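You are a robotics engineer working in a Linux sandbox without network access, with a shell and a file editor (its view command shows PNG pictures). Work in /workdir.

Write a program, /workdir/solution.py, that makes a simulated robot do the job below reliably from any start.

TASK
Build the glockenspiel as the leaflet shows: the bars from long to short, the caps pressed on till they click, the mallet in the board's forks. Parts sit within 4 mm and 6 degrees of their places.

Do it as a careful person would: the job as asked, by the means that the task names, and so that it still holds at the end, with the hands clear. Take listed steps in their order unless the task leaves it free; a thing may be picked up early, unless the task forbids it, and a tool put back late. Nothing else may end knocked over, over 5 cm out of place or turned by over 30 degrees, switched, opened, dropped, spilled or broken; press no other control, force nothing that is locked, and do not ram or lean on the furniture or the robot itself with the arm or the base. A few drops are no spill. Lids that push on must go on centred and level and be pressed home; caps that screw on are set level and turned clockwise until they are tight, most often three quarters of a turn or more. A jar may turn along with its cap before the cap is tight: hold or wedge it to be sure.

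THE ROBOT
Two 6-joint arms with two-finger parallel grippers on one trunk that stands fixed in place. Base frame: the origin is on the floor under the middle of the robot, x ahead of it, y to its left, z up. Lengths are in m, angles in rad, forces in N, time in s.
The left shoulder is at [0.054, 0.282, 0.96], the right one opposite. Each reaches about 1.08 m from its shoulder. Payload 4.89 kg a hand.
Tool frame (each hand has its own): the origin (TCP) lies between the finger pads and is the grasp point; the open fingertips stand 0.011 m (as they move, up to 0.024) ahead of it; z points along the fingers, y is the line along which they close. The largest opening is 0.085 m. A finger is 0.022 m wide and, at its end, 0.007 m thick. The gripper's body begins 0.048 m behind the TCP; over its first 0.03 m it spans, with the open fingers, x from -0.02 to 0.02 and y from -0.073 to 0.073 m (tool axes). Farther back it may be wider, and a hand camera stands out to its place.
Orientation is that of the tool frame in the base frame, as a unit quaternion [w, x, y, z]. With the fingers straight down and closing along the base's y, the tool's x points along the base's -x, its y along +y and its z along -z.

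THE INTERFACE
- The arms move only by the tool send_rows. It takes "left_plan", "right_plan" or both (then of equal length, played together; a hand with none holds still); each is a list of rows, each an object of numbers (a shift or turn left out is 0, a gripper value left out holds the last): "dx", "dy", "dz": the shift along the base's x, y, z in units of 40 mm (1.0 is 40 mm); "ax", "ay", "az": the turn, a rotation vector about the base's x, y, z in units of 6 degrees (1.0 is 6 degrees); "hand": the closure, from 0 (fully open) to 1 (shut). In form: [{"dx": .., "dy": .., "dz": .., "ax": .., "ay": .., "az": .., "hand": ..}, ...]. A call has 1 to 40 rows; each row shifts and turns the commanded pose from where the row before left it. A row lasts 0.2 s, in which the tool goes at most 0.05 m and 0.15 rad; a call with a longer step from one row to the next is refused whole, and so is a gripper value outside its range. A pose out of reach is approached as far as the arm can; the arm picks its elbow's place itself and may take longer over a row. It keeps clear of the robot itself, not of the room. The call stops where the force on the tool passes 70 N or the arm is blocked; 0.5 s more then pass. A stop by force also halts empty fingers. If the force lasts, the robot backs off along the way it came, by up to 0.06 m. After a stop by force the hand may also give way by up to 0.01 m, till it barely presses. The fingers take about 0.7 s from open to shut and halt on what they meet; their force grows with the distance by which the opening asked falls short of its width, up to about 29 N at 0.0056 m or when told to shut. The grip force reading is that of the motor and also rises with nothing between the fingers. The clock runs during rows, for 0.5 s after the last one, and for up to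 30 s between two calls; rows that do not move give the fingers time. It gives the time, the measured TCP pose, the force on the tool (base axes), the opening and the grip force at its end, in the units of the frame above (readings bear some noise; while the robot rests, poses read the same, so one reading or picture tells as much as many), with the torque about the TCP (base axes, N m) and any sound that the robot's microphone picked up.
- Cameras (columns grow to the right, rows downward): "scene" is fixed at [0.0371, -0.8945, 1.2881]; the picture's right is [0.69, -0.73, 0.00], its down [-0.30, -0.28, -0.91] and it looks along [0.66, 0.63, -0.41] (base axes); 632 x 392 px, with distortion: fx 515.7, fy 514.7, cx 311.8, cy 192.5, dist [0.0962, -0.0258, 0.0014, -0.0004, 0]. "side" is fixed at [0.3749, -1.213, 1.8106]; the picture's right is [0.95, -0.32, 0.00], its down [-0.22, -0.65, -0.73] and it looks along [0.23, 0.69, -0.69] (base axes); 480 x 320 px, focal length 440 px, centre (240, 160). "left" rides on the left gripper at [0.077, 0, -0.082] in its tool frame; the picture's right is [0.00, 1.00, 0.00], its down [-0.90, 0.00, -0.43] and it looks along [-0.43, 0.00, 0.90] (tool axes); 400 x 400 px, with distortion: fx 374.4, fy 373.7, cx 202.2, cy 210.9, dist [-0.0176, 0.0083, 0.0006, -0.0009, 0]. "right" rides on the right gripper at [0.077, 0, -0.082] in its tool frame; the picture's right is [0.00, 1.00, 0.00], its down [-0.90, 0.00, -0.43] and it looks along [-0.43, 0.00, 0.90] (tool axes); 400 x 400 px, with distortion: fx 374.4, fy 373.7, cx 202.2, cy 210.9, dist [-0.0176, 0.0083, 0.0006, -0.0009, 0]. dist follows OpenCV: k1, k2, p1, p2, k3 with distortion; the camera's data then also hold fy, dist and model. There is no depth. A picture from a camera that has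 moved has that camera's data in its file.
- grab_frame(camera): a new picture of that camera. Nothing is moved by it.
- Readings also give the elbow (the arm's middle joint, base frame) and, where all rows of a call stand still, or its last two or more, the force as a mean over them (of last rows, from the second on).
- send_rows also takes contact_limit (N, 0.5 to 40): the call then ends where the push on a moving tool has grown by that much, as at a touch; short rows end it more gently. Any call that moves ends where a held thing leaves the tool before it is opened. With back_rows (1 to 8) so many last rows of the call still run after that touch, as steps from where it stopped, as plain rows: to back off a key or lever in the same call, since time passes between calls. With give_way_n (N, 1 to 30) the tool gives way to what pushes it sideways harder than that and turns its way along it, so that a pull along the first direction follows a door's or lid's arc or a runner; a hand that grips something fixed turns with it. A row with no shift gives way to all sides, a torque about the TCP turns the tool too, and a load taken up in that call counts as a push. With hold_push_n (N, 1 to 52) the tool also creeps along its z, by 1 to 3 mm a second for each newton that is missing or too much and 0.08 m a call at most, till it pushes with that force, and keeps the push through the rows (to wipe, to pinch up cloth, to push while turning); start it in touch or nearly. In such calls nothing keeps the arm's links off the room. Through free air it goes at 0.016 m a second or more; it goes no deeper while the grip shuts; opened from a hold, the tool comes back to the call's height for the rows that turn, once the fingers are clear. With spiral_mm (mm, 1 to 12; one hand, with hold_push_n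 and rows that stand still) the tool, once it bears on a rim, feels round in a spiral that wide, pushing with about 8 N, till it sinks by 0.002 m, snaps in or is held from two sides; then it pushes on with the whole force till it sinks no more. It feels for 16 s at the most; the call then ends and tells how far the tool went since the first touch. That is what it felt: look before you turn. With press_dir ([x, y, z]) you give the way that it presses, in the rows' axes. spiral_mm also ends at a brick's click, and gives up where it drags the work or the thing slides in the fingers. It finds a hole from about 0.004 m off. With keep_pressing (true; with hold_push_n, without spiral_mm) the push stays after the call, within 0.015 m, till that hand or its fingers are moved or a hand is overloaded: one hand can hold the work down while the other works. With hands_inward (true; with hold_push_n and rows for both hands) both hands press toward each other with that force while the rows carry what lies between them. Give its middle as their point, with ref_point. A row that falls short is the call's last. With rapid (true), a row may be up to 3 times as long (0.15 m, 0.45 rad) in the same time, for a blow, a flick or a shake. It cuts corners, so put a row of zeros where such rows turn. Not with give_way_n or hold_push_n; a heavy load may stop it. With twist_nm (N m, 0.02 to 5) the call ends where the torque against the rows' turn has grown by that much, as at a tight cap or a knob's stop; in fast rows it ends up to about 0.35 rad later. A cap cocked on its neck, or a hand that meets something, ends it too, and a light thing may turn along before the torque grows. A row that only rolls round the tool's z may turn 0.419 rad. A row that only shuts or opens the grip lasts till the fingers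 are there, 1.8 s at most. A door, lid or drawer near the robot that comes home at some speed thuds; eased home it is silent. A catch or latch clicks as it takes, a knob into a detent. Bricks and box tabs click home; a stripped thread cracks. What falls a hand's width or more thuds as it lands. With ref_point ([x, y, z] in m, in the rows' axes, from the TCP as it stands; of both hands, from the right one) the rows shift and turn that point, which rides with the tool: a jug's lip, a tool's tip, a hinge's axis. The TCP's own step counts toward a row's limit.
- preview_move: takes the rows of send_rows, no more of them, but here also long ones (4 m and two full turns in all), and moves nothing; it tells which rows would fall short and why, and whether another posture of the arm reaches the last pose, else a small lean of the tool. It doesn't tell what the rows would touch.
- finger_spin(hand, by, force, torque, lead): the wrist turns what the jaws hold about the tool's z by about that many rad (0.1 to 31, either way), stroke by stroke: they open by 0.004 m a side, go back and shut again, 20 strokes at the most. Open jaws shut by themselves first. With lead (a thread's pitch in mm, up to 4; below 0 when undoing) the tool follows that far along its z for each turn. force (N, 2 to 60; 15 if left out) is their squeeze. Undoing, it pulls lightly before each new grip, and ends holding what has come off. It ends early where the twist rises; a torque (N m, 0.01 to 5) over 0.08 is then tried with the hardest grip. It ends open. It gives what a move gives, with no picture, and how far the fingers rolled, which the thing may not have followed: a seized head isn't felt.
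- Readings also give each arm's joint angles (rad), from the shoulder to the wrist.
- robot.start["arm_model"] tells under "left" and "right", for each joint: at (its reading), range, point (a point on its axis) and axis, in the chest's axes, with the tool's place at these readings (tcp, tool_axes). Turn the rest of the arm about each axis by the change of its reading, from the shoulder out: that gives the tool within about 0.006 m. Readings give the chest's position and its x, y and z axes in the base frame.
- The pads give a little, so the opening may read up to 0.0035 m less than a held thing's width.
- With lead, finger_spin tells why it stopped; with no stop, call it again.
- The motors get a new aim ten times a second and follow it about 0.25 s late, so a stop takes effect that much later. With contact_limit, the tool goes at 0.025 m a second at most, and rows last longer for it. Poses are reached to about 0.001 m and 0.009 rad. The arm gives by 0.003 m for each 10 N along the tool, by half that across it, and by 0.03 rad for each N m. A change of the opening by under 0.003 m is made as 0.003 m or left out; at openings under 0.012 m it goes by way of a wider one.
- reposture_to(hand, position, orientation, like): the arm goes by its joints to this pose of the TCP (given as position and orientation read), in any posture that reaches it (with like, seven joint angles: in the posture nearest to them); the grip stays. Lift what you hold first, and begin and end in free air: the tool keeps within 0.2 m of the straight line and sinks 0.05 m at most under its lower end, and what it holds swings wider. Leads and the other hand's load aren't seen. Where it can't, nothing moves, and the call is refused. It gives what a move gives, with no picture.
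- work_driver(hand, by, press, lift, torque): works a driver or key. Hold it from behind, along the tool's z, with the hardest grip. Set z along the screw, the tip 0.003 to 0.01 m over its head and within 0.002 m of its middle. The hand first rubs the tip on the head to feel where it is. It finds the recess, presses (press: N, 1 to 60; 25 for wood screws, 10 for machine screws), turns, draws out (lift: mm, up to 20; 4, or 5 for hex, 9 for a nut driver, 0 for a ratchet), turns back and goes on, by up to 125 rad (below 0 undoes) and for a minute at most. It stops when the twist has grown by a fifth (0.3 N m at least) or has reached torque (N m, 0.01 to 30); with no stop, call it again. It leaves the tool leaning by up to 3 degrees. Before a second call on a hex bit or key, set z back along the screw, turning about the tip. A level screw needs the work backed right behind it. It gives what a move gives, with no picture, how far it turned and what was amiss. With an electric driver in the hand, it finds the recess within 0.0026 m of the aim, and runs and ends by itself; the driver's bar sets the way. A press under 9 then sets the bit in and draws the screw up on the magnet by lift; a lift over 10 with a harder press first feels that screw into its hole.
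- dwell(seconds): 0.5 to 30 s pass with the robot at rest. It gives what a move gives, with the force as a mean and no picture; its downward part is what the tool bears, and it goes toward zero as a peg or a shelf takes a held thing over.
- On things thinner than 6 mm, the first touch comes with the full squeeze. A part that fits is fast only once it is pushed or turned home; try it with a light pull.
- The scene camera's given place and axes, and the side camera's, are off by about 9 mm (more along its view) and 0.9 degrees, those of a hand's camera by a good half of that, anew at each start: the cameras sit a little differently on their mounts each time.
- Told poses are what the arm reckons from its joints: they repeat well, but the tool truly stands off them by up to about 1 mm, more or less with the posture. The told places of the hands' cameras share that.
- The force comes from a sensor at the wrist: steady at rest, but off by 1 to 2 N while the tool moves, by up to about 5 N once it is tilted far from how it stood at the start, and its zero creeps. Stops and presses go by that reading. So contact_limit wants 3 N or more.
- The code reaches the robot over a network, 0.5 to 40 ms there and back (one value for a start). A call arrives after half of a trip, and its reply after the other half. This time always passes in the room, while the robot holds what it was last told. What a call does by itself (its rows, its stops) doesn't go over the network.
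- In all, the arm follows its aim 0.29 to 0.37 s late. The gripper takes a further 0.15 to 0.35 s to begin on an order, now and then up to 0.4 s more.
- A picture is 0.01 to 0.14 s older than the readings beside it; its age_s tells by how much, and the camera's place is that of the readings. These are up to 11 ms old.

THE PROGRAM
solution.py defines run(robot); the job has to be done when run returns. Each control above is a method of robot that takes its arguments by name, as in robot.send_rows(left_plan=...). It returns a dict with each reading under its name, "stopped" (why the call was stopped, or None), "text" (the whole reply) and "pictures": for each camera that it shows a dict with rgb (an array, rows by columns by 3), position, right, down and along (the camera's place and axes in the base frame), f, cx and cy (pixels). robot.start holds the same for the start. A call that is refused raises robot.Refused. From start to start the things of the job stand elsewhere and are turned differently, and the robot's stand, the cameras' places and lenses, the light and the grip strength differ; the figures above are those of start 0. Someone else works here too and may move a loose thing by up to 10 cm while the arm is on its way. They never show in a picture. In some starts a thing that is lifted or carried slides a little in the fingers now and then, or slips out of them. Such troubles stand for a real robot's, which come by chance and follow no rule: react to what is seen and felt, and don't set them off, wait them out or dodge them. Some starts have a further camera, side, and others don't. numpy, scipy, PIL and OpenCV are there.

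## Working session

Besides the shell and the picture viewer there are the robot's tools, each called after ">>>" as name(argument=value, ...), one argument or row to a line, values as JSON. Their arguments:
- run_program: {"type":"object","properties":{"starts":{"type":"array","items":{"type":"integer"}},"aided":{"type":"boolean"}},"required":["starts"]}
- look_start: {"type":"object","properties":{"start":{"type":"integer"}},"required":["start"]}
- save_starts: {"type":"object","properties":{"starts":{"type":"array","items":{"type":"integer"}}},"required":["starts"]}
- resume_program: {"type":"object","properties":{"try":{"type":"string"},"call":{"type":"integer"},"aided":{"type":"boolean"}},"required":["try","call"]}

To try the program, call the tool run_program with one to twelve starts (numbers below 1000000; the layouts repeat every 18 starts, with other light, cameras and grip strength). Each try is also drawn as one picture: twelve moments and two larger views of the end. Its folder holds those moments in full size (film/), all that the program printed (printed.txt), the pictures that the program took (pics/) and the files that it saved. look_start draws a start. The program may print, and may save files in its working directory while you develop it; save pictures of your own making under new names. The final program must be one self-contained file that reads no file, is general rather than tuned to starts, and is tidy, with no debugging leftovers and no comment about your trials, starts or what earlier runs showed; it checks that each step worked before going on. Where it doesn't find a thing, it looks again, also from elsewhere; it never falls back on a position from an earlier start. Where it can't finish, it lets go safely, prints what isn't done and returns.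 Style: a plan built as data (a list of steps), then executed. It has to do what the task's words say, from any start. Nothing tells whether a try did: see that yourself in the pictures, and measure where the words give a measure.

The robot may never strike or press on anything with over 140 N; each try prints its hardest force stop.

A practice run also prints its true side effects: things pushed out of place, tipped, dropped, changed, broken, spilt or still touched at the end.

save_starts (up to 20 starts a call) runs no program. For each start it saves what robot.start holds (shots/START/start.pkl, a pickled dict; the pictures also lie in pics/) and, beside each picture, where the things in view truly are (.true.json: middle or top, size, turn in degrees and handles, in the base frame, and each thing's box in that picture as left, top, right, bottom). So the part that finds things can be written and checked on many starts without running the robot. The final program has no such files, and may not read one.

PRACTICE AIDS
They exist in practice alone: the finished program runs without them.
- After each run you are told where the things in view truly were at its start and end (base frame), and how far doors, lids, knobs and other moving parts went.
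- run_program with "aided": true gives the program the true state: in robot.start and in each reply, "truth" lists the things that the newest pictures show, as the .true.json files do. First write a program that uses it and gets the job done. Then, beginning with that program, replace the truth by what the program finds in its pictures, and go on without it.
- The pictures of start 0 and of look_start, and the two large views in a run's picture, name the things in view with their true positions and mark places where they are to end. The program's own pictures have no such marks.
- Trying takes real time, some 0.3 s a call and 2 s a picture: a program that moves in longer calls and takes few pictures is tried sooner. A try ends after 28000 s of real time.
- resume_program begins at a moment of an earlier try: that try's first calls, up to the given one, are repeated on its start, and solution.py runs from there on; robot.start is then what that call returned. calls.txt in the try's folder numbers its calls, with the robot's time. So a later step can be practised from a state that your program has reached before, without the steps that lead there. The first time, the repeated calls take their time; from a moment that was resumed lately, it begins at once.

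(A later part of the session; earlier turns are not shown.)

View /workdir/runs/049_start171/film.png

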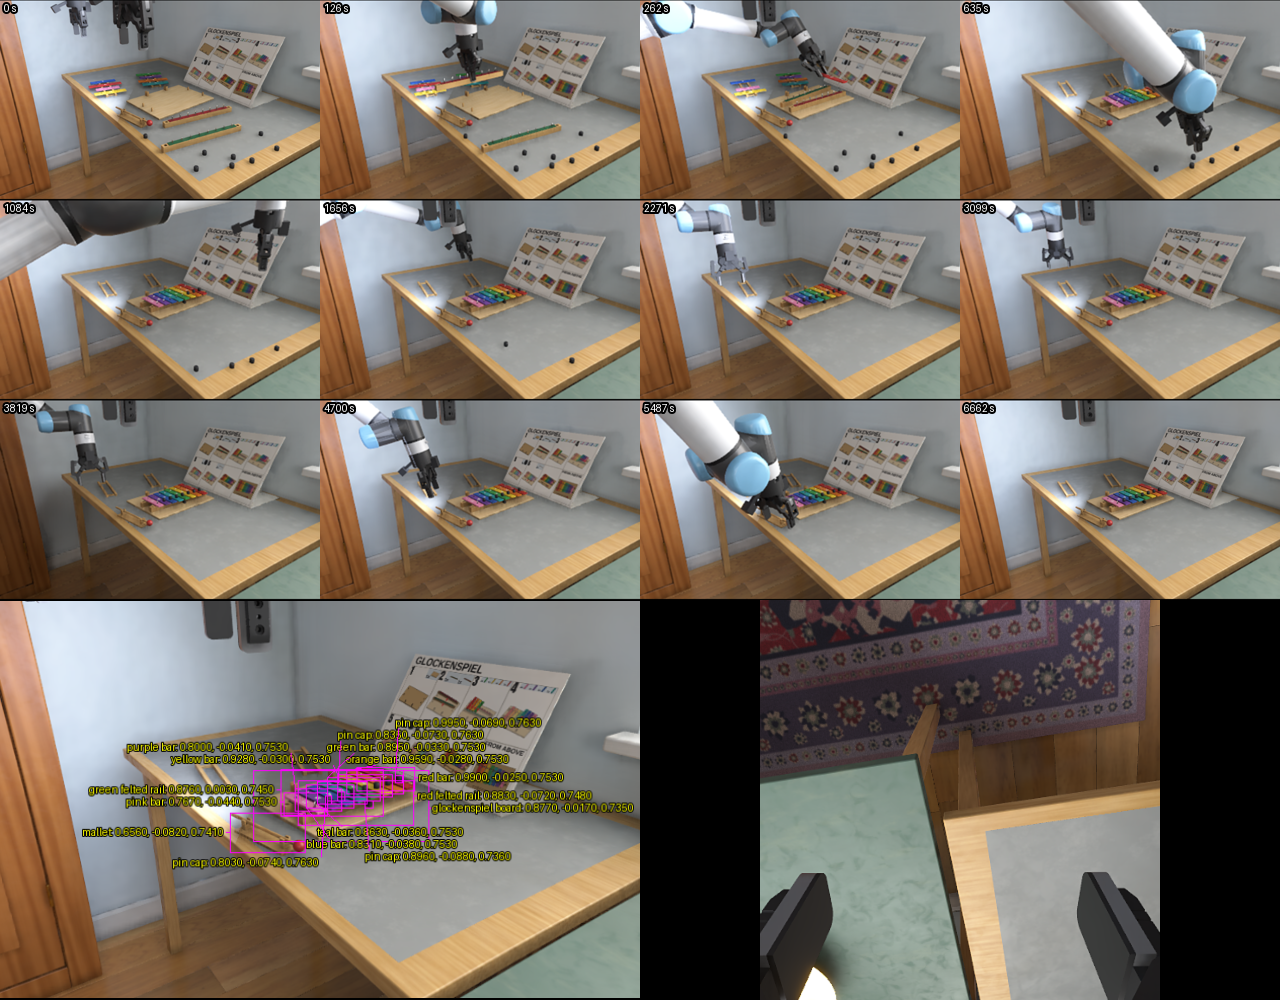

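```bash
cd /workdir && cat src/g_bench.py
```

```text
# ---------------------------------------------------------------- the bench: what lies where

CRUISE = 62 * MM
CARRYING_PACE = 0.3  # so that what may fall doesn't roll or tumble far
ELBOW_ROOM = 0.65  # how far to either side of the board the room is taken to be free
# A look: its aim (ahead of a place, and toward the arm's side), the camera's distance, its yaw and lean in degrees.
BOARD_LOOKS = [(0, 0, 0.45, 0, 0), (0, 0.03, 0.33, -50, 10), (-0.05, 0, 0.3, 0, 30), (0, 0, 0.33, 70, 10),
               (-0.14, 0, 0.33, 25, -15)]
STOCK_LOOKS = [(-0.14, 0.03, 0.38, 25, -15), (0.03, 0.03, 0.42, 0, 0), (0.1, 0.22, 0.42, 0, 0),
               (0.12, 0.42, 0.42, 10, 0), (-0.08, 0.42, 0.42, 10, -5), (-0.08, 0.22, 0.42, 30, -5)]
CAP_LOOKS = [(0, 0, 0.19, yaw, 15) for yaw in (-70, 0, 70)]
SEAT_LOOKS = [(0, 0, 0.28, -40, 10), (0, 0, 0.28, 0, 30), (0, 0, 0.28, 50, 10)]
ROUND_LOOKS = [(0, 0, 0.34, -40, 5), (0, 0, 0.34, 0, 28), (0, 0, 0.34, 50, 5)]
LEAFLET_LOOKS = [(0.27, 0, 0.6, 5, 30), (0.27, 0, 0.6, 22, 30)]
SEARCH_SLANTS = [(0, -10), (50, 0)]  # yaw and lean

LEVEL_SLACK = slack((4, 4, 4), (0.1, 0.1, 0.1))
RESTING_SLACK = slack((4, 4, 0.3), (0.1, 0.1, 3))
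FALLEN_SLACK = slack((4, 0.3, 4), (0.1, 3, 0.1))
BOARD_SLACK = slack((3, 3, 0.4), (0.1, 0.1, 1))
PLAY_SLACKS = {"rail": slack((0.4, 0.4, 0.05), (0.02, 0.02, 0.15)), "bar": slack((0.8, 0.8, 0.1), (0.1, 0.1, 0.8)),
               "cap": slack((0.6, 0.6, 0.3), (0.1, 0.1, 0.1)), "mallet": slack((2, 0.7, 0.7), (0.1, 0.3, 0.5))}
DOUBT_SLACK = slack((2, 2, 2), (2, 2, 2))
# The support and the number of edge points with which a loose part counts as found.
EVIDENCE = {"rail": (0.72, 40), "bar": (0.76, 40), "cap": (0.8, 15), "mallet": (0.6, 15)}
HINT = (0.5, 10)
# How a cap may lie: how far it is tipped, and toward where (degrees).
CAP_LIES = [(0, 0), *product([90], range(0, 180, 15)), *product([45], range(0, 360, 30))]


def merit(fit):
    """Ranks the fits of a loose part, with a bonus for resting on something known and for showing much of it."""
    return fit.support * min(1, fit.count / 25) + 0.1 * (fit.slack[:3].min() < MM) + fit.found / 3000


class Bench:
    """The arms, and what is known of the things on the table."""

    def __init__(self, robot):
        self.robot = robot
        self.arms = [Arm(robot, side) for side in ("left", "right")]
        self.board, self.mallet = make_board(), make_mallet()
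        self.rails = [make_rail("red", 1), make_rail("green", -1)]
        self.bars = [make_bar(index) for index in range(8)]
        self.caps = [make_cap(index) for index in range(8)]
        self.parts = [*self.rails, *self.bars, *self.caps, self.mallet]
        self.leaflet = []
        self.ground = None  # the lines round all that lay on the table at first: beyond them, it may end
        self.stands = []  # places where a cap is known to stand on its hole
        self.mirages = []  # places where something only looked like a cap
        self.busy = None  # the arm that is out over the table

    @property
    def table(self):
        return (self.busy or self.arms[0]).table

    @property
    def built(self):
        return [self.board] + [part for part in self.parts if part.fitted]

    @property
    def loose_caps(self):
        return [cap for cap in self.caps if not cap.fitted]

    def facing(self, place):
        """The frame on the table under this place whose x points away from the robot."""
        return level((*place[:2], self.table), np.arctan2(place[1], place[0]))

    def room(self, without=None):
        """The room that everything known takes, but for one part."""
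        room = [(raised(np.eye(4), self.table), np.array([(-2, 2), (-2, 2), (-0.1, 0)]))] + self.leaflet
        if self.board.pose is not None:
            frame = self.facing(self.board.pose[:3, 3])
            room += [(frame, np.array([(-2, 2), (side * ELBOW_ROOM, side * 2), (0, 2)])) for side in (-1, 1)]
        for part in [self.board] + self.parts:
            if part.pose is not None and part is not without:
                room += part.room()
            if part.rack_pose is not None:
                room += [(part.rack_pose, box) for box in part.rack]
        return room

    def clearings(self, part):
        """Frames on the table with room to turn the part, each after a cost for how tight it is; the best first."""
        frame, others, box = self.facing(self.board.pose[:3, 3]), self.room(without=part)[1:], CLEARINGS[part.kind]
        step, yaws = (0.02, 24) if part.kind == "rail" else (0.04, 12)
        places = list(product(np.arange(-0.18, 0.15, 0.04), np.arange(-0.4, 0.41, step), [0]))
        found = []
        for yaw in np.arange(yaws) * 2 * np.pi / yaws:
            frames = [frame @ level(place, yaw) for place in places]
            for gap, free in zip(gaps([(free, box) for free in frames], others).min(1), frames):
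                beyond = np.max(apply(free, corners(box))[:, :2] @ self.ground[:, :2].T + self.ground[:, 2])
                if gap > 0 and beyond < 60 * MM:
                    found.append((40 * ramp(-gap, -25 * MM, 0) + 60 * ramp(beyond, 0, 60 * MM), free))
        return sorted(found, key=lambda clearing: clearing[0])

    # ------------------------------------------------------------ getting about

    def park(self, arm):
        known = self.board.pose is not None
        swing = arm.bearing(self.board.pose[:3, 3]) + arm.sign * 35 * DEG if known else arm.bearing(arm.tool[:3, 3])
        self.travel(arm, arm.parking(swing), opening=FULL_OPENING)
        self.busy = None

    def park_all(self):
        for arm in self.ready_arms():
            self.park(arm)

    def aloft(self, tool, load=()):
        return over(tool, self.table + CRUISE, load)

    def travel(self, arm, target, load=(), opening=None, within=10 * MM):
        """Go up, across and down to the target, by a way that is in reach and clear of the leaflet."""
        if self.busy not in (None, arm):
            self.park(self.busy)
        self.busy = arm
        start, end = self.aloft(arm.tool, load), self.aloft(target, load)
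        shape = hand_room(arm.opening) + list(load)

        def fault(middle):
            way = [between(*leg, share) for leg in ((start, middle), (middle, end)) for share in np.arange(1, 6) / 6]
            near = [gaps(carried(tool, shape), self.leaflet).min() < 10 * MM for tool in way if self.leaflet]
            return sum(not arm.reaches(tool) for tool in way) + 10 * sum(near)

        half = between(start, end, 0.5)
        inward = -heading(arm.bearing(half[:3, 3]))
        middles = [pose(half[:3, 3] + pull * inward, turn_of(level((0, 0, 0), turn) @ half))
                   for turn in HALF_TURNS for pull in (0, 0.05, 0.1, 0.15, 0.2)]
        middle = self.aloft(middles[0] if fault(middles[0]) == 0 else min(middles, key=fault), load)
        stopped = start[2, 3] > arm.tool[2, 3] + 3 * MM and arm.move(start, pace=0.5)
        stopped = stopped or arm.move(middle, end, target, pace=CARRYING_PACE if load else 1.0, opening=opening)
        if stopped and "left the tool" in stopped:
            raise Trouble("it slipped out of the fingers")
        if stopped or np.linalg.norm((arm.tool - target)[:3, 3]) > within:
            raise Trouble(f"the {arm.side} arm didn't get through ({stopped or 'it fell short'})")

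    def look_at(self, arm, target, distance, yaw=0.0, lean=0.0):
        """A view of the target, as near to the wished direction as the arm gets; None if it can't be had."""
        for more in np.arange(0, 46 * DEG - lean, 5 * DEG):
            tool = arm.viewpoint(target, distance, arm.bearing(target) + yaw * (1 - more / (70 * DEG)), lean + more)
            if arm.reaches(tool) and crowding(tool, FULL_OPENING, self.room()) == 0:
                self.travel(arm, tool, opening=FULL_OPENING, within=distance / 2)
                return arm.look()
        return None

    def tour(self, arm, looks, centre):
        """Views for a list of looks round `centre`."""
        frame = raised(self.facing(centre), centre[2] - self.table)
        views = []
        for ahead, aside, distance, yaw, lean in looks:
            target = apply(frame, (ahead, arm.sign * aside, 0))
            views.append(self.look_at(arm, target, distance, arm.sign * yaw * DEG, lean * DEG))
        return [view for view in views if view]

    def nearer_arm(self, place):
        return min(self.arms, key=lambda arm: apart(arm.base, place) - 0.1 * (arm is self.busy))

    def ready_arms(self):
        """The arms, the one that is out over the table first."""
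        return sorted(self.arms, key=lambda arm: arm is not self.busy)

    def arms_by_nearness(self):
        return sorted(self.arms, key=lambda arm: apart(arm.base, self.board.pose[:3, 3]))

    # ------------------------------------------------------------ surveys

    def board_guesses(self):
        """Places where the board may be, the likeliest first: from the scene camera, then between the hands."""
        picture = self.robot.grab_frame(camera="scene")["pictures"]["scene"]
        view = View(picture, Camera(gains=grey_balance([picture])))
        middle = np.mean([self.robot.start[f"{arm.side}_position"] for arm in self.arms], axis=0)
        fits = [measure(self.board.outline, guess, slack((20, 20, 5), (1, 1, 5)), [view], (6, 4, 3, 2))
                for guess in spot(self.board.patches[0], [view], np.r_[middle[:2], self.table], 0.7, most=5, least=0.1)]
        seen = [fit.pose[:3, 3] for fit in sorted(fits, key=lambda fit: -fit.support) if fit.good(0.5, 50)]
        ahead = np.arctan2(middle[1], middle[0])
        return seen + [0.8 * heading(ahead + turn * DEG) + self.table * UP for turn in (0, -10, 10, -20, 20)]

    def find_board(self):
        self.park_all()
        for place in self.board_guesses():
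            for view in self.tour(self.nearer_arm(place), BOARD_LOOKS[:1], place):
                view.camera.gains = grey_balance([view.picture])
                for guess in spot(self.board.patches[0], [view], np.r_[place[:2], self.table], 0.4):
                    fit = measure(self.board.outline, guess, slack((10, 10, 20), (1, 1, 3)), [view], WIDE)
                    if fit.good(0.72, 280):
                        self.board.pose = level(fit.pose[:3, 3], yaw_of(fit.pose))
                        self.park_all()
                        return
        raise Trouble("the board is nowhere to be seen")

    def calibrate(self, arm):
        """Learn the camera's mounting and the table's height from views of the bare board and of the fingers."""
        views = self.tour(arm, BOARD_LOOKS, self.board.pose[:3, 3])
        if len(views) < 3:
            return
        arm.camera.gains = grey_balance([view.picture for view in views])
        guess = (spot(self.board.patches[0], views, self.board.pose[:3, 3], 0.35, most=1) or [self.board.pose])[0]
        fit = Fit(self.board.outline, guess, slack((10, 10, 20), (0.05, 0.05, 3)), views)
        solve([fit], (20, 14, 10, 6, 4), arm.camera)
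        pads = [Fit([Pads(arm.opening)], view.told @ inverse(arm.mount), FIXED_SLACK, [View(view.picture, arm.camera)])
                for view in views]
        solve([fit, *pads], (12, 8, 5, 3, 2, 2), arm.camera)
        if not fit.good(0.8, 600):
            arm.camera.offset = np.eye(4)
            raise Trouble(f"the {arm.side} camera's views of the board don't agree")
        self.board.pose, arm.table = forks_ahead(fit.pose, views), fit.pose[2, 3]

    def find_leaflet(self):
        for arm in self.arms_by_nearness():
            pair = self.tour(arm, LEAFLET_LOOKS, self.board.pose[:3, 3] + 0.1 * UP)
            self.leaflet = leaflet_room(standing_points(*pair), arm.table) if len(pair) == 2 else []
            if self.leaflet:
                return

    def take_stock(self):
        """Look over the whole table, and find the instrument and all loose parts anew."""
        loose, centre = [part for part in self.parts if not part.fitted], self.board.pose[:3, 3]
        views = [view for arm in self.arms_by_nearness() for view in self.tour(arm, STOCK_LOOKS, centre)]
        self.follow_board(views)
        centre, self.mirages = self.board.pose[:3, 3], []
        for part in loose:
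            part.pose = None
        for part in loose:
            if part.kind != "cap":
                self.find(part, views, centre, 0.72)
        for cap, fit in zip(self.loose_caps, self.candidates(make_cap(0), views, centre, 0.72, most=40)):
            cap.pose = fit.pose

    def find_parts(self):
        self.take_stock()
        self.stands = [cap.pose[:3, 3] for cap in self.caps if cap.pose is not None]
        found = [part for part in [self.board] + self.parts if part.pose is not None]
        outmost = np.vstack([apply(part.pose, corners(part.boxes[0])) for part in found])
        self.ground = ConvexHull(outmost[:, :2]).equations
        for part in self.parts:
            if part.pose is None:
                try:
                    self.search(part)
                except Trouble as trouble:
                    print(f"To be looked for again at its turn: {trouble}.")

    # ------------------------------------------------------------ loose parts

    def among_others(self, part, frame):
        """The part's outline at this pose, less what other parts hide."""
        outline = part.side_outline if part.fallen(frame) else part.outline
        return [Piece(outline, carried(inverse(frame), self.room(without=part)[1:]))]

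    def over_board(self, place):
        return np.all(np.abs(apply(inverse(self.board.pose), place)[:2]) < self.board.boxes[0][:2, 1])

    def measure_loose(self, part, guess, views, reaches=WIDE):
        """Fit a loose part as lying the way it is guessed to, or higher or tilted if that fits much better."""
        rest = min(self.table + np.array(part.rests), key=lambda height: abs(height - guess[2, 3]))
        if abs(rest - guess[2, 3]) < 3.5 * MM and tilt_of(guess) < 2 * DEG:
            if part.kind == "bar" and rest < self.table + 15 * MM and self.over_board(guess[:3, 3]):
                rest = self.table + BOARD_TOP * MM
            guess = level((*guess[:2, 3], rest), yaw_of(guess))
        spread = FALLEN_SLACK if part.fallen(guess) else RESTING_SLACK
        fit = measure(self.among_others(part, guess), guess, spread, views, reaches)
        if part.kind != "cap" and not fit.good(0.9):
            guesses = [aslant(part, guess, views) if part.kind == "bar" and part.handled else fit.pose]
            if part.kind == "rail" and part.handled and part.fallen(guess):
                guesses.append(fit.pose @ PROPPED)
            spread = LEVEL_SLACK if part.kind == "mallet" else FOUND_SLACK
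            free = max((measure(self.among_others(part, guess), guess, spread, views, reaches) for guess in guesses),
                       key=lambda fit: fit.support)
            over_table, *from_others = gaps(part.room(free.pose), self.room(without=part)).min(0)
            borne = over_table > -4 * MM and min(over_table, *from_others) < 14 * MM
            fit = free if borne and free.support > fit.support + 0.1 else fit
        return fit

    def other_caps(self, cap):
        """The middles of the other caps that are known."""
        return [other.middle for other in self.caps if other is not cap and other.pose is not None]

    def may_lie(self, part, guess):
        """Whether something may bear the part at this pose, and a cap's place isn't another's or a mirage's."""
        bearers = [self.room()[0]] + [box for other in self.built if other.kind != "cap" for box in other.room()]
        known = self.other_caps(part) + self.mirages if part.kind == "cap" else []
        borne = part.rack or gaps(part.room(raised(guess, -3 * MM)), bearers).min() < 0
        return borne and all(apart(guess[:3, 3], place) > CAPS_APART for place in known)

    def candidates(self, part, views, centre, reach, most=20, evidence=None):
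        """Good fits of the part round `centre` where no other part is known to be, the best first."""
        fits = []
        for patch, rest in product(part.patches, part.rests):
            guesses = spot(patch, views, np.r_[centre[:2], self.table + rest], reach, most)
            for guess, lie in product(guesses, patch.lies):
                near = showing(views, guess[:3, 3])
                if near and self.may_lie(part, guess @ lie):
                    fits.append(self.measure_loose(part, guess @ lie, near, NARROW if part.kind == "cap" else WIDE))
                    if part.kind == "mallet" and fits[-1].good(0.6):
                        aim_stick(fits[-1], np.pi, 24 * DEG * part.handled)
                    elif part.kind == "bar":
                        seek_holes(fits[-1], part)
            if part.kind != "cap" and any(fit.good(0.9, 60) for fit in fits):
                break
        others = [other for other in [self.board] + self.parts if other is not part and other.pose is not None]
        if part.kind == "cap":
            taken = [box for other in others for box in other.room()]
        else:
            taken = [other.room()[0] for other in others if other.kind != "cap"]
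        for fit in sorted(fits, key=merit, reverse=True):
            overlap = 6 * MM if tilt_of(fit.pose) > 25 * DEG else 3 * MM  # an edge may be down between two bars
            if fit.good(*evidence or EVIDENCE[part.kind]) and gaps(part.room(fit.pose), taken).min() > -overlap:
                taken += part.room(fit.pose)
                yield fit

    def find(self, part, views, centre, reach, evidence=None):
        fit = next(self.candidates(part, views, centre, reach, evidence=evidence), None)
        part.pose = fit.pose if fit else None
        if fit and not part.handled and abs(fit.pose[2, 3] - self.table - part.rests[0]) < 3 * MM:
            part.rack_pose = fit.pose
        return fit is not None

    def confirm(self, part, view):
        """Measure a loose part in a close view; tells whether it lies where it was thought to, for all that shows."""
        was = part.pose
        fit = self.measure_loose(part, was, [view])
        if part.handled and fit.visible < 4:
            return True
        if fit.good(0.55 if part.kind == "cap" else 0.65):
            part.pose = fit.pose
            return np.linalg.norm((part.pose - was)[:3, 3]) < 7 * MM and tilt_of(inverse(was) @ part.pose) < 8 * DEG
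        if not self.find(part, [view], was[:3, 3], 0.2):
            self.search(part, was[:3, 3])
        return False

    def look_round(self, part):
        """Find a long part anew in views from several sides of where it seems to be; tells whether it is there."""
        place = part.pose[:3, 3]
        views = self.tour(self.nearer_arm(place), ROUND_LOOKS, place)
        if apart(place, self.board.pose[:3, 3]) < 0.2:
            self.track(views)
        return self.find(part, views, place, 0.25)

    def stands_upright(self, cap):
        return cap.pose is not None and any(apart(cap.pose[:3, 3], place) < 6 * MM for place in self.stands)

    def forget_stand(self, part):
        self.stands = [place for place in self.stands if apart(part.pose[:3, 3], place) > 6 * MM]

    def lie_of(self, cap, middle, views):
        """The pose of a cap that these close views show near this place; None if they show none."""
        lies = [tipped(level((*middle[:2], rest), yaw * DEG), tip * DEG) for rest in self.table + np.array(cap.rests)
                if abs(rest - middle[2]) < 20 * MM for tip, yaw in CAP_LIES]
        barred = [place - middle for place in self.other_caps(cap)]
        score, found = max((match(self.among_others(cap, lie), lie, views, barred) for lie in lies),
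                           key=lambda tried: tried[0])
        support = np.mean([self.measure_loose(cap, found, [view], NARROW).support for view in views])
        return hole_end(found, views) if score + support > 1.15 and tint(found, views) < 0.27 else None

    def examine(self, cap):
        """See from close by how a cap lies; tells whether it is there at all."""
        middle = cap.middle
        views = self.tour(self.nearer_arm(middle), CAP_LOOKS, middle)
        self.forget_stand(cap)
        cap.pose = self.lie_of(cap, middle, views) if views else None
        if cap.pose is None:
            self.mirages.append(middle)
        elif tilt_of(cap.pose) < 10 * DEG:
            self.stands.append(cap.pose[:3, 3])
        return cap.pose is not None

    def follow_up(self, part, view, place, evidence):
        """Take a closer look at what may be the part in this view; tells whether it is found."""
        if part.kind != "cap":
            return self.find(part, [view], place, 0.25, evidence) and self.look_round(part)
        while self.find(part, [view], place, 0.25, evidence):
            if self.examine(part):
                return True
        return False

    def search(self, part, near=None):
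        """Look for a part round `near`, then all over the table: for a plain sight of it, then for any hint."""
        frame = self.facing(self.board.pose[:3, 3])
        places = [apply(frame, (ahead, aside, 0)) for ahead in (-0.14, 0.1) for aside in (-0.4, -0.2, 0, 0.2, 0.4)]
        looks = []
        if near is not None:
            places.sort(key=lambda place: apart(place, near))
            looks += product(SEARCH_SLANTS, [np.r_[near[:2], self.table]], [HINT])
        looks += [*product(SEARCH_SLANTS[:1], places, [EVIDENCE[part.kind]]), *product(SEARCH_SLANTS, places, [HINT])]
        for (yaw, lean), place, evidence in looks:
            arm = self.nearer_arm(place)
            view = self.look_at(arm, place, 0.34, arm.sign * yaw * DEG, lean * DEG)
            if view and self.follow_up(part, view, place, evidence):
                return
        raise Trouble(f"the {part.name} is nowhere to be seen")

    # ------------------------------------------------------------ the instrument

    def measure_built(self, views, guess, doubted):
        """Fits for the board and all that is on it: first as one rigid thing, then each part within its play."""
        def outline(part):
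            others = [box for other in self.built if other is not part for box in other.room()]
            return [Piece(part.outline, carried(inverse(part.pose), others))]

        board = Fit(outline(self.board), level((*guess[:2, 3], self.table), yaw_of(guess)), BOARD_SLACK, views)
        fits = {part: Fit(outline(part), part.seat, FIXED_SLACK, views, board) for part in self.built[1:]}
        solve([board, *fits.values()], WIDE[:3])
        for part, fit in fits.items():
            fit.slack = DOUBT_SLACK if part in doubted else PLAY_SLACKS[part.kind]
        solve([board, *fits.values()], NARROW)
        if self.mallet in doubted:
            aim_stick(fits[self.mallet], 8 * DEG, 6 * DEG, bias=0.3)
        return {self.board: board, **fits}

    def track(self, views, doubted=(), elsewhere=()):
        """Measure the instrument where it was, or at the one of some other poses that the views bear out best.

        Gives each part's fit, or None if the views don't show it there.
        """
        def support(fits):
            sure = [fit for part, fit in fits.items() if part not in doubted]
            return sum(fit.found for fit in sure) / max(33, sum(fit.visible for fit in sure))

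        fits = max((self.measure_built(views, guess, doubted) for guess in (self.board.pose, *elsewhere)), key=support)
        if support(fits) < 0.6:
            return None
        for part, fit in fits.items():
            part.pose = fit.pose
        return fits

    def follow_board(self, views):
        """Measure the instrument, also where it has been moved since it was last seen."""
        was = self.board.pose
        views = showing(views, was[:3, 3], most=4)
        spotted = [guess if guess[:2, 0] @ was[:2, 0] > 0 else turned(guess, np.pi)
                   for guess in spot(self.board.patches[0], views, was[:3, 3], 0.4, most=2, least=0.1)]
        if not self.track(views, elsewhere=spotted):
            raise Trouble("the board isn't to be seen")

    def goal(self, part):
        """Where the part belongs now: bars and caps go by the pins, the rest by the board."""
        seat = self.board.pose @ part.seat
        if part.kind in ("bar", "cap") and all(rail.fitted for rail in self.rails):
            index = (self.bars if part.kind == "bar" else self.caps).index(part)
            back, front = (apply(rail.pose, mm(PIN_XS[index], 0, FELT_TOP)) for rail in self.rails)
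            if part.kind == "cap":
                return level(back + BAR_TOP * MM * UP, yaw_of(seat))
            return level((back + front) / 2, np.arctan2(*(back - front)[1::-1]))
        return seat
```

```bash
cd /workdir && cat src/h_build.py
```

```text
# ---------------------------------------------------------------- building

POISE = 22 * MM
TOUCH, HEAVIEST = 5.0, 4.0
WIPE_PUSH, FEEL_PUSH, CAP_PUSH = 8.0, 12.0, 52.0
DOWN = [0, 0, -1]
# Shifts to try where a part won't go on: first along it, where the camera tells its place least well.
NUDGES = [mm(x, y, 0) for x, y in ((0, 0), (0, 0), (1.5, 0), (-1.5, 0), (0, 1.5), (0, -1.5))]
# Where, from its seat, the camera first looks for a part over whose seat little of the instrument shows.
FIRST_SIGHTS = {"rail": mm(-PEG_X, 0, 0), "mallet": mm(60, 45, 0)}
HELD_SLACKS = {"rail": slack((2, 0.7, 0.7), (0.5, 1.5, 0.5)), "bar": slack((3, 0.7, 1.5), (1.5, 3, 0.7)),
               "cap": slack((3, 0.7, 0.4), (1, 2, 0.01)), "mallet": slack((3, 0.4, 2), (0.01, 3, 0.3))}


def sits_right(part, fit):
    most = slack((3, 2.5, 4), (90, 2.6, 1.6)) if part.kind == "mallet" else slack((3, 3, 3), (4, 3, 4))
    return bool(fit.good(0.65 if part.kind == "bar" else 0.5, 10) and np.all(np.abs(fit.off) < most))


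class Builder:
    """Takes the parts and fits them, one at a time."""

    def __init__(self, bench):
        self.bench = bench
        self.grasp = None
        self.taken_from = None  # the pose that the last part had when it was taken
        self.left_at = None  # the place where it left the hand

    # ------------------------------------------------------------ taking a part

    def easiest_grasp(self, part):
        """A grasp for the part, or None; of the caps, which are all alike, for the nearest upright one."""
        bench, goal = self.bench, self.bench.goal(part)
        alike = [cap for cap in bench.loose_caps if bench.stands_upright(cap)] if part.kind == "cap" else [part]
        for place in sorted((other.pose for other in alike), key=lambda place: apart(place[:3, 3], goal[:3, 3])):
            other = next(other for other in bench.parts if other.pose is place)
            other.pose, part.pose = part.pose, place
            if grasp := plan_grasp(part, goal, bench.arms, bench.room(without=part)):
                return grasp
        return None

    def turning_grasp(self, part):
        bench = self.bench
        return plan_turning(part, bench.clearings(part), bench.arms, bench.room(without=part))

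    def homing_grasp(self, part):
        """A grasp that lays a part back where it first lay, which leaves more ways to hold it; or None."""
        bench, home = self.bench, part.rack_pose
        if home is None or apart(home[:3, 3], part.pose[:3, 3]) < 5 * MM:
            return None
        if grasp := plan_grasp(part, home, bench.arms, bench.room(without=part)):
            grasp.path = [turned(home, grasp.seat_turn) @ inverse(grasp.held)]
        return grasp

    def choose(self, part):
        """A grasp that seats the part if there is one, or else one that lays it down better; or None."""
        if part.kind == "cap":
            if not (grasp := self.easiest_grasp(part)):
                self.retrieve(part)
            return grasp or self.easiest_grasp(part)
        if part.pose is None or part.handled and not self.bench.look_round(part):
            self.bench.search(part, self.left_at)
        lies_right = not part.face_down and tilt_of(part.pose) < 25 * DEG
        return lies_right and (self.easiest_grasp(part) or self.homing_grasp(part)) or self.turning_grasp(part)

    def approach(self, grasp):
        arm, part = grasp.arm, grasp.part
        part.pose = turned(part.pose, grasp.pick_turn)
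        arm.misses.append(part.pose @ inverse(grasp.held))
        self.bench.travel(arm, self.bench.aloft(arm.misses[-1]), opening=grasp.opening)
        arm.misses.pop()

    def pick(self, part):
        """Take the part in hand, turning it first if it lies wrong."""
        for _ in range(7):
            if not (grasp := self.choose(part)):
                self.draw_out(part)
                continue
            self.approach(grasp)
            view = grasp.arm.look()
            if not self.bench.confirm(part, view):
                continue
            in_doubt = part.kind == "bar" and part.handled and part.flips < 2 and not grasp.path
            if in_doubt and not shows_letter(part.pose, view):
                part.face_down = True
                continue
            self.grab(grasp)
            if not grasp.path:
                return self.see_held()
            self.turn_over()
        raise Trouble(f"the {part.name} can't be got to lie right")

    def grab(self, grasp):
        """Go down on the part from above, shut the fingers on it, and feel that it comes up alone."""
        arm, part = grasp.arm, grasp.part
        tool = part.pose @ inverse(grasp.held)
        self.bench.forget_stand(part)
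        arm.misses.append(tool)
        arm.move(withdrawn(tool, 30 * MM))
        unladen = arm.burden
        if arm.move(tool, contact_limit=TOUCH) and np.linalg.norm((arm.tool - tool)[:3, 3]) > 2.5 * MM:
            raise Trouble(f"the fingers met something on their way to the {part.name}")
        arm.grip(0.0)
        grasp.held = inverse(arm.tool) @ part.pose
        self.grasp, self.taken_from = grasp, part.pose
        part.pose, part.handled, part.face_down = None, True, False
        if not self.holding():
            self.release()
            raise Trouble(f"the fingers didn't shut on the {part.name}")
        arm.move(raised(tool, 12 * MM), pace=0.3)
        if arm.burden - unladen > HEAVIEST or not self.holding():
            arm.move(tool, pace=0.3, contact_limit=TOUCH)
            self.release()
            raise Trouble(f"the {part.name} didn't come up as it should")
        arm.misses.pop()

    def holding(self):
        grasp = self.grasp
        return (2 * MM if grasp.may_turn else grasp.width - 4.5 * MM) < grasp.arm.opening < grasp.width + 3 * MM

    def see_held(self):
        """Measure how the part lies in the hand; gives the view, less what the part hides."""
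        grasp, part = self.grasp, self.grasp.part
        if not self.holding():
            raise Trouble(f"the {part.name} isn't in the hand")
        view = grasp.arm.look()
        stayed, slid = (measure(part.outline, grasp.pose, HELD_SLACKS[part.kind], [view], reaches)
                        for reaches in (NARROW, (24, *WIDE)))
        fit = slid if slid.support > stayed.support + 0.04 and slid.found > stayed.found else stayed
        if fit.good(0.7, 7):
            grasp.held = inverse(grasp.arm.tool) @ fit.pose
        elif part.kind in ("rail", "bar"):  # a cap may not show on a dark ground, nor a ball behind the fingers
            raise Trouble(f"the {part.name} doesn't lie in the hand as it should")
        return view.behind(part.room(grasp.pose))

    # ------------------------------------------------------------ seating it

    def seat(self, height=0.0):
        """The pose that the held part has when it is this high over its seat."""
        grasp = self.grasp
        return raised(turned(self.bench.goal(grasp.part), grasp.seat_turn) @ pose(grasp.nudge), height)

    def miss(self, height):
        """How far the held part's corners are from where they would be this high over its seat: aside, and up."""
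        ends = corners(self.grasp.part.boxes[0])
        off = apply(self.grasp.pose, ends) - apply(self.seat(height), ends)
        return apart(off, 0).max(), np.abs(off[:, 2]).max()

    def align(self):
        """Bring the held part right over its seat, measuring both in the same pictures."""
        bench, grasp, arm = self.bench, self.grasp, self.grasp.arm
        first = self.seat(50 * MM) @ inverse(grasp.held)
        if grasp.part.kind in FIRST_SIGHTS:
            aim = apply(self.seat(), FIRST_SIGHTS[grasp.part.kind])
            first = shifted(first, aim - apply(first @ arm.mount, (0, -0.04, 0.24)))
        bench.travel(arm, bench.aloft(first, grasp.load), grasp.load)
        views = []
        for _ in range(4):
            views = views[:1] + [self.see_held()]
            if not bench.track(views):
                raise Trouble("the board isn't where it was")
            aside, up = self.miss(POISE)
            if aside < 0.9 * MM and up < 3 * MM:
                return
            target = self.seat(POISE) @ inverse(grasp.held)
            if aside > 10 * MM:
                bench.travel(arm, raised(target, 25 * MM), grasp.load)
            arm.settle(target, apply(grasp.held, corners(grasp.part.boxes[0])))

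    def lower(self):
        """Lower the held part onto its pegs or pins; tells whether it went on."""
        grasp, arm, drop = self.grasp, self.grasp.arm, DROPS[self.grasp.part.kind]
        arm.move(raised(arm.tool, self.seat(drop)[2, 3] - grasp.pose[2, 3]), contact_limit=TOUCH)
        if grasp.part.kind == "cap":
            if self.miss(0)[1] > 6 * MM:
                arm.send([{}] * 6, hold_push_n=FEEL_PUSH, press_dir=DOWN, spiral_mm=3)
                self.bench.track([self.see_held()])
            aside, up = self.miss(0)
            return arm.snapped or (self.holding() and aside < 4.5 * MM and up < 6 * MM)
        self.see_held()
        aside, up = self.miss(drop)
        return aside < 2.5 * MM + apart(grasp.nudge, 0) and up < 4 * MM

    def release(self):
        """Open the fingers a little and draw them up."""
        arm = self.grasp.arm
        arm.grip(max(self.grasp.width, arm.opening, 8 * MM) + RELEASE_SPARE)
        self.grasp, self.left_at = None, self.grasp.pose[:3, 3]
        arm.move(withdrawn(arm.tool, 50 * MM), pace=0.4)

    def inspect(self, part, arm):
        """Tells whether the part is seen on its seat: from where the hand is, or else from round about."""
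        bench, goal = self.bench, self.bench.goal(part)
        views = [arm.look()]
        for looks in ([], SEAT_LOOKS):
            part.pose, part.fitted = goal, True
            fits = bench.track(views + bench.tour(arm, looks, goal[:3, 3]), doubted=[part])
            if fits and sits_right(part, fits[part]):
                return True
        part.pose, part.fitted = None, False
        return False

    def fit(self, part):
        if part.fitted:
            return
        self.pick(part)
        for arm in self.bench.arms:
            arm.snapped = False
        arm = self.grasp.arm
        for self.grasp.nudge in NUDGES:
            self.align()
            if self.lower():
                break
        else:
            raise Trouble(f"the {part.name} won't go on")
        self.release()
        if not self.inspect(part, arm):
            raise Trouble(f"the {part.name} doesn't sit right")

    def touch(self, place, part):
        """Set the shut fingertips of one hand down on a place on or by the part; gives that arm."""
        arm, tool = plan_press(place, self.bench.ready_arms(), self.bench.room(without=part))
        self.bench.travel(arm, raised(tool, 15 * MM), opening=0.0)
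        arm.move(raised(tool, -5 * MM), contact_limit=TOUCH)
        return arm

    def press(self, cap):
        """Press a cap home. It has to have clicked by then, since it was taken."""
        self.fit(cap)
        arm = self.touch(cap.middle + CAP_MIDDLE, cap)
        arm.send([{}] * 8, hold_push_n=CAP_PUSH, press_dir=DOWN)
        arm.move(raised(arm.tool, 40 * MM), pace=0.5)
        if not any(arm.snapped for arm in self.bench.arms):
            raise Trouble(f"the {cap.name} didn't click")

    def review(self):
        """Look over the whole instrument; the rails, now covered, are judged by the bars on them."""
        bench, centre = self.bench, self.bench.board.pose[:3, 3] + BARS_TOP * MM * UP
        shown = [part for part in bench.parts if part.kind != "rail"]
        views = bench.tour(bench.nearer_arm(centre), SEAT_LOOKS, centre)
        fits = bench.track(views, doubted=shown)
        amiss = [part.name for part in shown if not (fits and sits_right(part, fits[part]))]
        if amiss:
            raise Trouble("not seen in place: " + ", ".join(amiss))

    # ------------------------------------------------------------ after a mishap

    def retrieve(self, cap):
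        """Find a cap, and work on it till it stands on its hole where it can be taken."""
        bench = self.bench
        for _ in range(7):
            if cap.pose is None or not bench.examine(cap):
                bench.search(cap, self.left_at)
            if bench.stands_upright(cap):
                if plan_grasp(cap, bench.goal(cap), bench.arms, bench.room(without=cap)):
                    return
                self.draw_out(cap)
            elif grasp := self.turning_grasp(cap):
                self.approach(grasp)
                self.grab(grasp)
                self.turn_over()
            else:
                self.draw_out(cap)
        raise Trouble("a fallen cap couldn't be stood up")

    def turn_over(self):
        """Lay the held part down along its grasp's path. Only a cap is taken to stay where it is put."""
        grasp, arm = self.grasp, self.grasp.arm
        touch, *sweep = grasp.path
        arm.move(raised(arm.tool, touch[2, 3] - arm.table + 30 * MM), pace=0.4)
        self.set_down(touch, *sweep)
        grasp.part.flips += bool(sweep)
        if grasp.part.kind != "cap":
            grasp.part.pose = None

    def draw_out(self, part):
        """Wipe or push a part that the fingers can't get round out into the open."""
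        place, shift = way_out(part, self.bench.room(without=part))
        arm = self.touch(place, part)
        self.bench.forget_stand(part)
        self.left_at, part.pose, part.handled = part.middle + shift, None, True
        if part.kind == "cap":
            arm.send([{}] * 3, hold_push_n=WIPE_PUSH, press_dir=DOWN)
            arm.move(shifted(arm.tool, shift), pace=0.08, hold_push_n=WIPE_PUSH, press_dir=DOWN)
        else:
            arm.move(raised(arm.tool, 2 * MM), shifted(arm.tool, shift + 2 * MM * UP), contact_limit=TOUCH)
        arm.move(raised(arm.tool, 40 * MM), pace=0.4)

    def regroup(self, part=None):
        """Find everything anew, and see to the caps that don't stand where they stood.

        A part that left the hand near its seat is looked for there first.
        """
        bench = self.bench
        if part and part.handled and apart(self.left_at, bench.goal(part)[:3, 3]) < 80 * MM:
            self.inspect(part, bench.nearer_arm(self.left_at))
        bench.take_stock()
        for cap in bench.loose_caps:
            if part in bench.caps and not bench.stands_upright(cap):
                try:
                    self.retrieve(cap)
                except Trouble as trouble:
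                    print(f"Leaving a cap for later: {trouble}.")
                    self.put_back()

    def set_down(self, tool, *sweep):
        arm = self.grasp.arm
        self.bench.travel(arm, raised(tool, 25 * MM), self.grasp.load)
        arm.move(tool, contact_limit=TOUCH)
        if sweep:
            arm.move(*sweep, pace=0.25, contact_limit=5 * TOUCH)
        self.grasp.part.pose = self.grasp.pose
        self.release()

    def put_back(self):
        """Set down what the hand still holds where it was taken from."""
        if self.grasp and self.grasp.arm.opening > 2 * MM:
            self.set_down(raised(self.taken_from @ inverse(self.grasp.held), -2 * MM))
        elif self.grasp:
            self.grasp, self.left_at = None, self.grasp.arm.tool[:3, 3]


# ---------------------------------------------------------------- the plan

TRIES = 7


@dataclass
class Step:
    """What is to be done, the action that does and checks it, and what goes before another try."""
    words: str
    action: callable
    subject: tuple = ()
    afresh: callable = None


def make_plan(bench, builder):
    plan = [Step("find the board", bench.find_board)]
    plan += [Step(f"calibrate the {arm.side} camera", bench.calibrate, (arm,)) for arm in bench.arms]
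    plan += [Step("find the leaflet", bench.find_leaflet), Step("find the parts", bench.find_parts)]
    for part in bench.parts:
        plan.append(Step(f"fit the {part.name}", builder.fit, (part,), builder.regroup))
        if part.kind == "cap":
            plan.append(Step(f"press the {part.name} home", builder.press, (part,), builder.regroup))
    return plan + [Step("check the instrument", builder.review, (), builder.regroup)]


def carry_out(step, builder):
    """Tells whether the step worked, at once or at a later try."""
    for attempt in range(TRIES):
        try:
            builder.put_back()
            if attempt and step.afresh:
                step.afresh(*step.subject)
            step.action(*step.subject)
            return True
        except (Trouble, builder.bench.robot.Refused) as trouble:
            print(f"Trying to {step.words}: {trouble}.")
    return False


def run(robot):
    bench = Bench(robot)
    builder = Builder(bench)
    plan = make_plan(bench, builder)
    while plan and carry_out(plan[0], builder):
        plan.pop(0)
    if plan:
        print("Not done:", "; ".join(step.words for step in plan))
    carry_out(Step("clear the hands", bench.park_all), builder)
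```

```bash
cd /workdir && grep -n "green bar's cap" runs/049_start171/log.txt | head -20; sed -n 405,432p runs/049_start171/calls.txt | cut -c1-220; cat d_log.py | head -80
```

```text
795:STEP fit the green bar's cap after #411
796:plan green bar's cap (773.6 -452.2 718.7|y0.0 t0.0) right lean 10 cant -0 x -2 open 29 turns 345 195 0.2s
799:  fit confirm green bar's cap [414] (773.0 -452.7 719.2|y-15.0 t0.0) d (-0.51 -0.61 -0.00|0.00 -0.00 -0.02) sup 1.00 n26
804:  fit see_held green bar's cap [419] (772.9 -452.5 731.8|y-14.6 t0.1) d (-0.15 0.27 0.00|-0.05 -0.05 -0.00) sup 1.00 n9
805:  fit see_held green bar's cap [419] (772.9 -452.5 731.8|y-14.6 t0.1) d (-0.15 0.27 0.00|-0.05 -0.04 -0.00) sup 1.00 n9
810:  seated green bar's cap [422] (-0.00 0.00 0.00|0.00 0.00 -0.00) sup 0.09 n2
812:  seated green bar's cap [422] (-0.88 -0.55 0.65|0.03 -0.04 0.00) sup 0.28 n6
817:  seated green bar's cap [422, 424, 426, 428] (-0.00 0.00 0.00|0.00 -0.00 -0.00) sup 0.11 n10
819:  seated green bar's cap [422, 424, 426, 428] (-1.57 0.51 0.86|-0.16 -0.03 -0.00) sup 0.30 n27
1273:plan green bar's cap (910.6 -492.8 718.7|y-0.0 t0.0) right lean 10 cant -0 x -2 open 29 turns 345 195 0.2s
1276:  fit confirm green bar's cap [654] (910.2 -493.5 719.2|y-15.0 t0.0) d (-0.17 -0.76 -0.01|0.00 -0.00 -0.02) sup 1.00 n26
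1281:  fit see_held green bar's cap [659] (910.0 -493.3 731.6|y-15.6 t0.2) d (0.19 0.51 0.01|-0.09 -0.04 0.00) sup 1.00 n9
1282:  fit see_held green bar's cap [659] (910.0 -493.3 731.6|y-15.6 t0.2) d (0.19 0.51 0.01|-0.09 -0.03 0.00) sup 1.00 n9
1285:  fit see_held green bar's cap [662] (895.6 -72.8 804.7|y19.4 t0.2) d (0.34 -0.06 0.02|0.02 0.01 0.00) sup 0.88 n7
1286:  fit see_held green bar's cap [662] (895.6 -72.8 804.7|y19.4 t0.2) d (0.34 -0.06 0.02|0.02 0.01 0.00) sup 0.88 n7
1294:  fit see_held green bar's cap [668] (897.3 -71.3 777.3|y19.9 t0.3) d (-0.14 0.09 -0.01|-0.00 -0.06 0.00) sup 0.66 n6
1295:  fit see_held green bar's cap [668] (897.2 -71.3 777.3|y19.9 t0.3) d (-0.23 0.15 -0.01|-0.01 -0.07 0.00) sup 0.78 n7
1302:  seated green bar's cap [672] (-0.00 0.00 0.00|0.00 -0.00 -0.00) sup 0.37 n12
1304:  seated green bar's cap [672] (-0.73 0.02 0.53|-0.13 -0.05 0.00) sup 1.00 n26
1305:STEP press the green bar's cap home after #672
405 621.5 s send_rows
406 623.0 s send_rows
407 623.0 s grab_frame
408 624.8 s send_rows
409 626.3 s send_rows
410 628.5 s send_rows
411 629.8 s send_rows
412 630.8 s send_rows
413 634.1 s send_rows
414 634.1 s grab_frame
415 635.0 s send_rows
416 636.9 s send_rows
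417 638.4 s send_rows
418 639.5 s send_rows
419 639.5 s grab_frame
420 640.8 s send_rows
421 647.6 s send_rows
422 647.7 s grab_frame
423 650.6 s send_rows
424 650.6 s grab_frame
425 652.7 s send_rows
426 652.8 s grab_frame
427 655.3 s send_rows
428 655.3 s grab_frame
429 658.8 s send_rows
430 658.8 s grab_frame
431 660.5 s send_rows
432 660.5 s grab_frame
# ---- dev recorder
import zlib as _zl, pickle as _pk, time as _tm, traceback as _tb, sys as _sys
_LOG=open('log.txt','w'); _REC=[]; _N=[0]; _VIEWS=[]; _WATCH=set(); _SEEN={}
def _l(*a): print(*a,file=_LOG,flush=True)
def _f(T): return '(%.1f %.1f %.1f|y%.1f t%.1f)'%(*(T[:3,3]*1000),np.degrees(yaw_of(T)),np.degrees(tilt_of(T)))
def _d(d): return '(%.2f %.2f %.2f|%.2f %.2f %.2f)'%(*(d[:3]*1000),*np.degrees(d[3:]))
def _who():
    f=_sys._getframe(2)
    while f.f_code.co_name in('send','move','grip'): f=f.f_back
    return f.f_code.co_name
class _Rec:
    def __init__(s,r): s._r=r; s.start=r.start; s.Refused=r.Refused
    def __getattr__(s,n):
        def call(**k):
            r=getattr(s._r,n)(**k); _N[0]+=1
            for c,p in (r.get('pictures') or {}).items(): p['call']=_N[0]
            q=dict(r); q['pictures']={c:{a:b for a,b in p.items() if a!='rgb'} for c,p in (r.get('pictures') or {}).items()}
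            _REC.append((n,k,q))
            for t in (r.get('truth') or []):
                if any(w in t['name'].replace('felted ','') for w in _WATCH) and _SEEN.get(t['name'])!=(t['centre'],t['tilt']) and (t['name']!='pin cap' or t['tilt']>5):
                    _SEEN[t['name']]=(t['centre'],t['tilt']); _l('   truth #%d'%_N[0],t['name'],t['centre'],'yaw',t['yaw'],'tilt',t['tilt'])
            if n!='grab_frame' and n!='preview_move':
                h='left' if 'left_plan' in k or k.get('hand')=='left' else 'right'; rows=k.get(h+'_plan',[])
                o={a:b for a,b in k.items() if 'plan' not in a}
                ex={a:b for a,b in r.items() if not a.startswith(("left_","right_","chest")) and "joints allow" not in a and "stopped" not in a and a not in('text','pictures','stopped','time_s','truth')}
                _l('   #%d %s %s n%d'%(_N[0],_who(),h[0],len(rows)),o or '','t%.0f'%r['time_s'],np.round(np.array(r[h+'_position'])*1000,1),'F',r[h+'_contact_force'],'w%.1f'%(r[h+'_width']*1000),(r['stopped'] or '').split('): ')[-1][:30],str(ex or '')[:200],('TEXT '+r['text'][:60]+' .. '+r['text'][-150:]).replace(chr(10),'|') if 'hold_push_n' in k and 'VERB' in globals() else '')
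            return r
        return call
def _ser(o): return [(type(x).__name__,{k:(_ser(v) if k=='outline' else _pack(v) if k=='hiders' else v) for k,v in x.__dict__.items()}) for x in o]
def _pack(h): return (np.float32([a for a,b in h]),np.float32([b for a,b in h]))
_solve=solve
def solve(fits,*a,**k):
    _solve(fits,*a,**k); fr=_sys._getframe(1)
    while fr.f_code.co_name in('measure','measure_loose','fit_among_others','<listcomp>','<genexpr>'): fr=fr.f_back
    who=fr.f_code.co_name; p=fr.f_locals.get('part') or fr.f_locals.get('cap'); f=fits[0]; name=getattr(p,'name','')
    if who not in('candidates','examine') or f.support>0.55: _VIEWS.append(dict(who='track' if who=='measure_built' else who,n=_N[0],name=name,outline=_ser(f.outline),guess=f.guess,pose=f.pose,slack=f.slack,sup=f.support,count=f.count,kids=[(_ser(g.outline),g.pose) for g in fits[1:]],views=[(v.picture.get('call'),v.camera.offset,v.camera.gains,_zl.compress(np.packbits(v.free>0.5).tobytes())) for v in f.views]))
    calls=[v.picture.get('call') for v in f.views]
    if who=='measure_built':
        _l('  track',len(fits),calls,_f(f.pose),'d',_d(f.off),'sup %.2f'%(sum(g.found for g in fits)/max(1,sum(g.visible for g in fits))))
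        for q,g in fr.f_locals['fits'].items():
            if q in fr.f_locals['doubted']: _l('  seated',q.name,calls,_d(g.off),'sup %.2f n%d'%(g.support,g.count))
    elif who not in('candidates','examine') or f.support>0.55: _l('  fit',who,name,calls,_f(f.pose),'d',_d(f.off),'sup %.2f n%d'%(f.support,f.count))
    if len(a)>1: _l('  camera',_d(difference(np.eye(4),a[1].offset)),a[1].gains)
    return fits
_pg=plan_grasp
def plan_grasp(part,*a,**k):
    t=_tm.process_time(); g=_pg(part,*a,**k)
    if g is None: _l('plan',part.name,'NONE',_f(part.pose))
    else:
        T=inverse(g.held); _l('plan',part.name,_f(part.pose),g.arm.side,'lean %.0f cant %.0f'%(np.degrees(np.arcsin(-T[2,0])),np.degrees(np.arcsin(T[2,1]))),'x %.0f open %.0f turns %.0f %.0f'%(T[0,3]*1000,g.opening*1000,np.degrees(g.pick_turn),np.degrees(g.seat_turn)),'%.1fs'%(_tm.process_time()-t))
    return g
_ti=Trouble.__init__
def _tinit(s,*a): _l('TROUBLE #%d'%_N[0],*a); _ti(s,*a)
Trouble.__init__=_tinit
_STATES={}; _co=carry_out
def carry_out(step,builder):
    b=builder.bench
    _STATES[step.words]=dict(n=_N[0],parts=[(p.pose,p.fitted,False,p.rack_pose,p.handled) for p in [b.board]+b.parts],arms=[(a.camera.offset,a.camera.gains,a.table,a.base,a.mount) for a in b.arms],leaflet=b.leaflet,stands=list(b.stands),busy=b.arms.index(b.busy) if b.busy else None)
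    _l('STEP',step.words,'after #%d'%_N[0]); return _co(step,builder)
_run=run
def run(robot):
    t=_tm.time()
    w=_Rec(robot)
    try: _run(w)
    except BaseException: _l(_tb.format_exc()); print(_tb.format_exc()[-400:])
    finally:
        st=dict(w.start)
        _pk.dump((st,_REC),open('rec.pkl','wb')); _pk.dump(_VIEWS,open('fits.pkl','wb')); _pk.dump(_STATES,open('states.pkl','wb')); _l('real %.0f cpu %.0f'%(_tm.time()-t,_tm.process_time()))

_pt=plan_turning
def plan_turning(part,*a,**k):
    t=_tm.process_time(); g=_pt(part,*a,**k)
    if g is None: _l('turning NONE',part.name,_f(part.pose),len(a[0]),'%.1fs'%(_tm.process_time()-t)); return None
    T=part.pose@inverse(g.held)
    _l('turning',part.name,_f(part.pose),np.round(part.pose[:3,2],2),g.arm.side,'pick',_f(T),'drop',_f(g.path[0]),_f(g.path[-1]),'->',_f(g.path[0]@g.held),'%.1fs'%(_tm.process_time()-t)); return g
_sl=shows_letter
def shows_letter(*a):
    r=_sl(*a); _l('letter #%d'%_N[0],r); return r
_he=hole_end
def hole_end(p,v):
```

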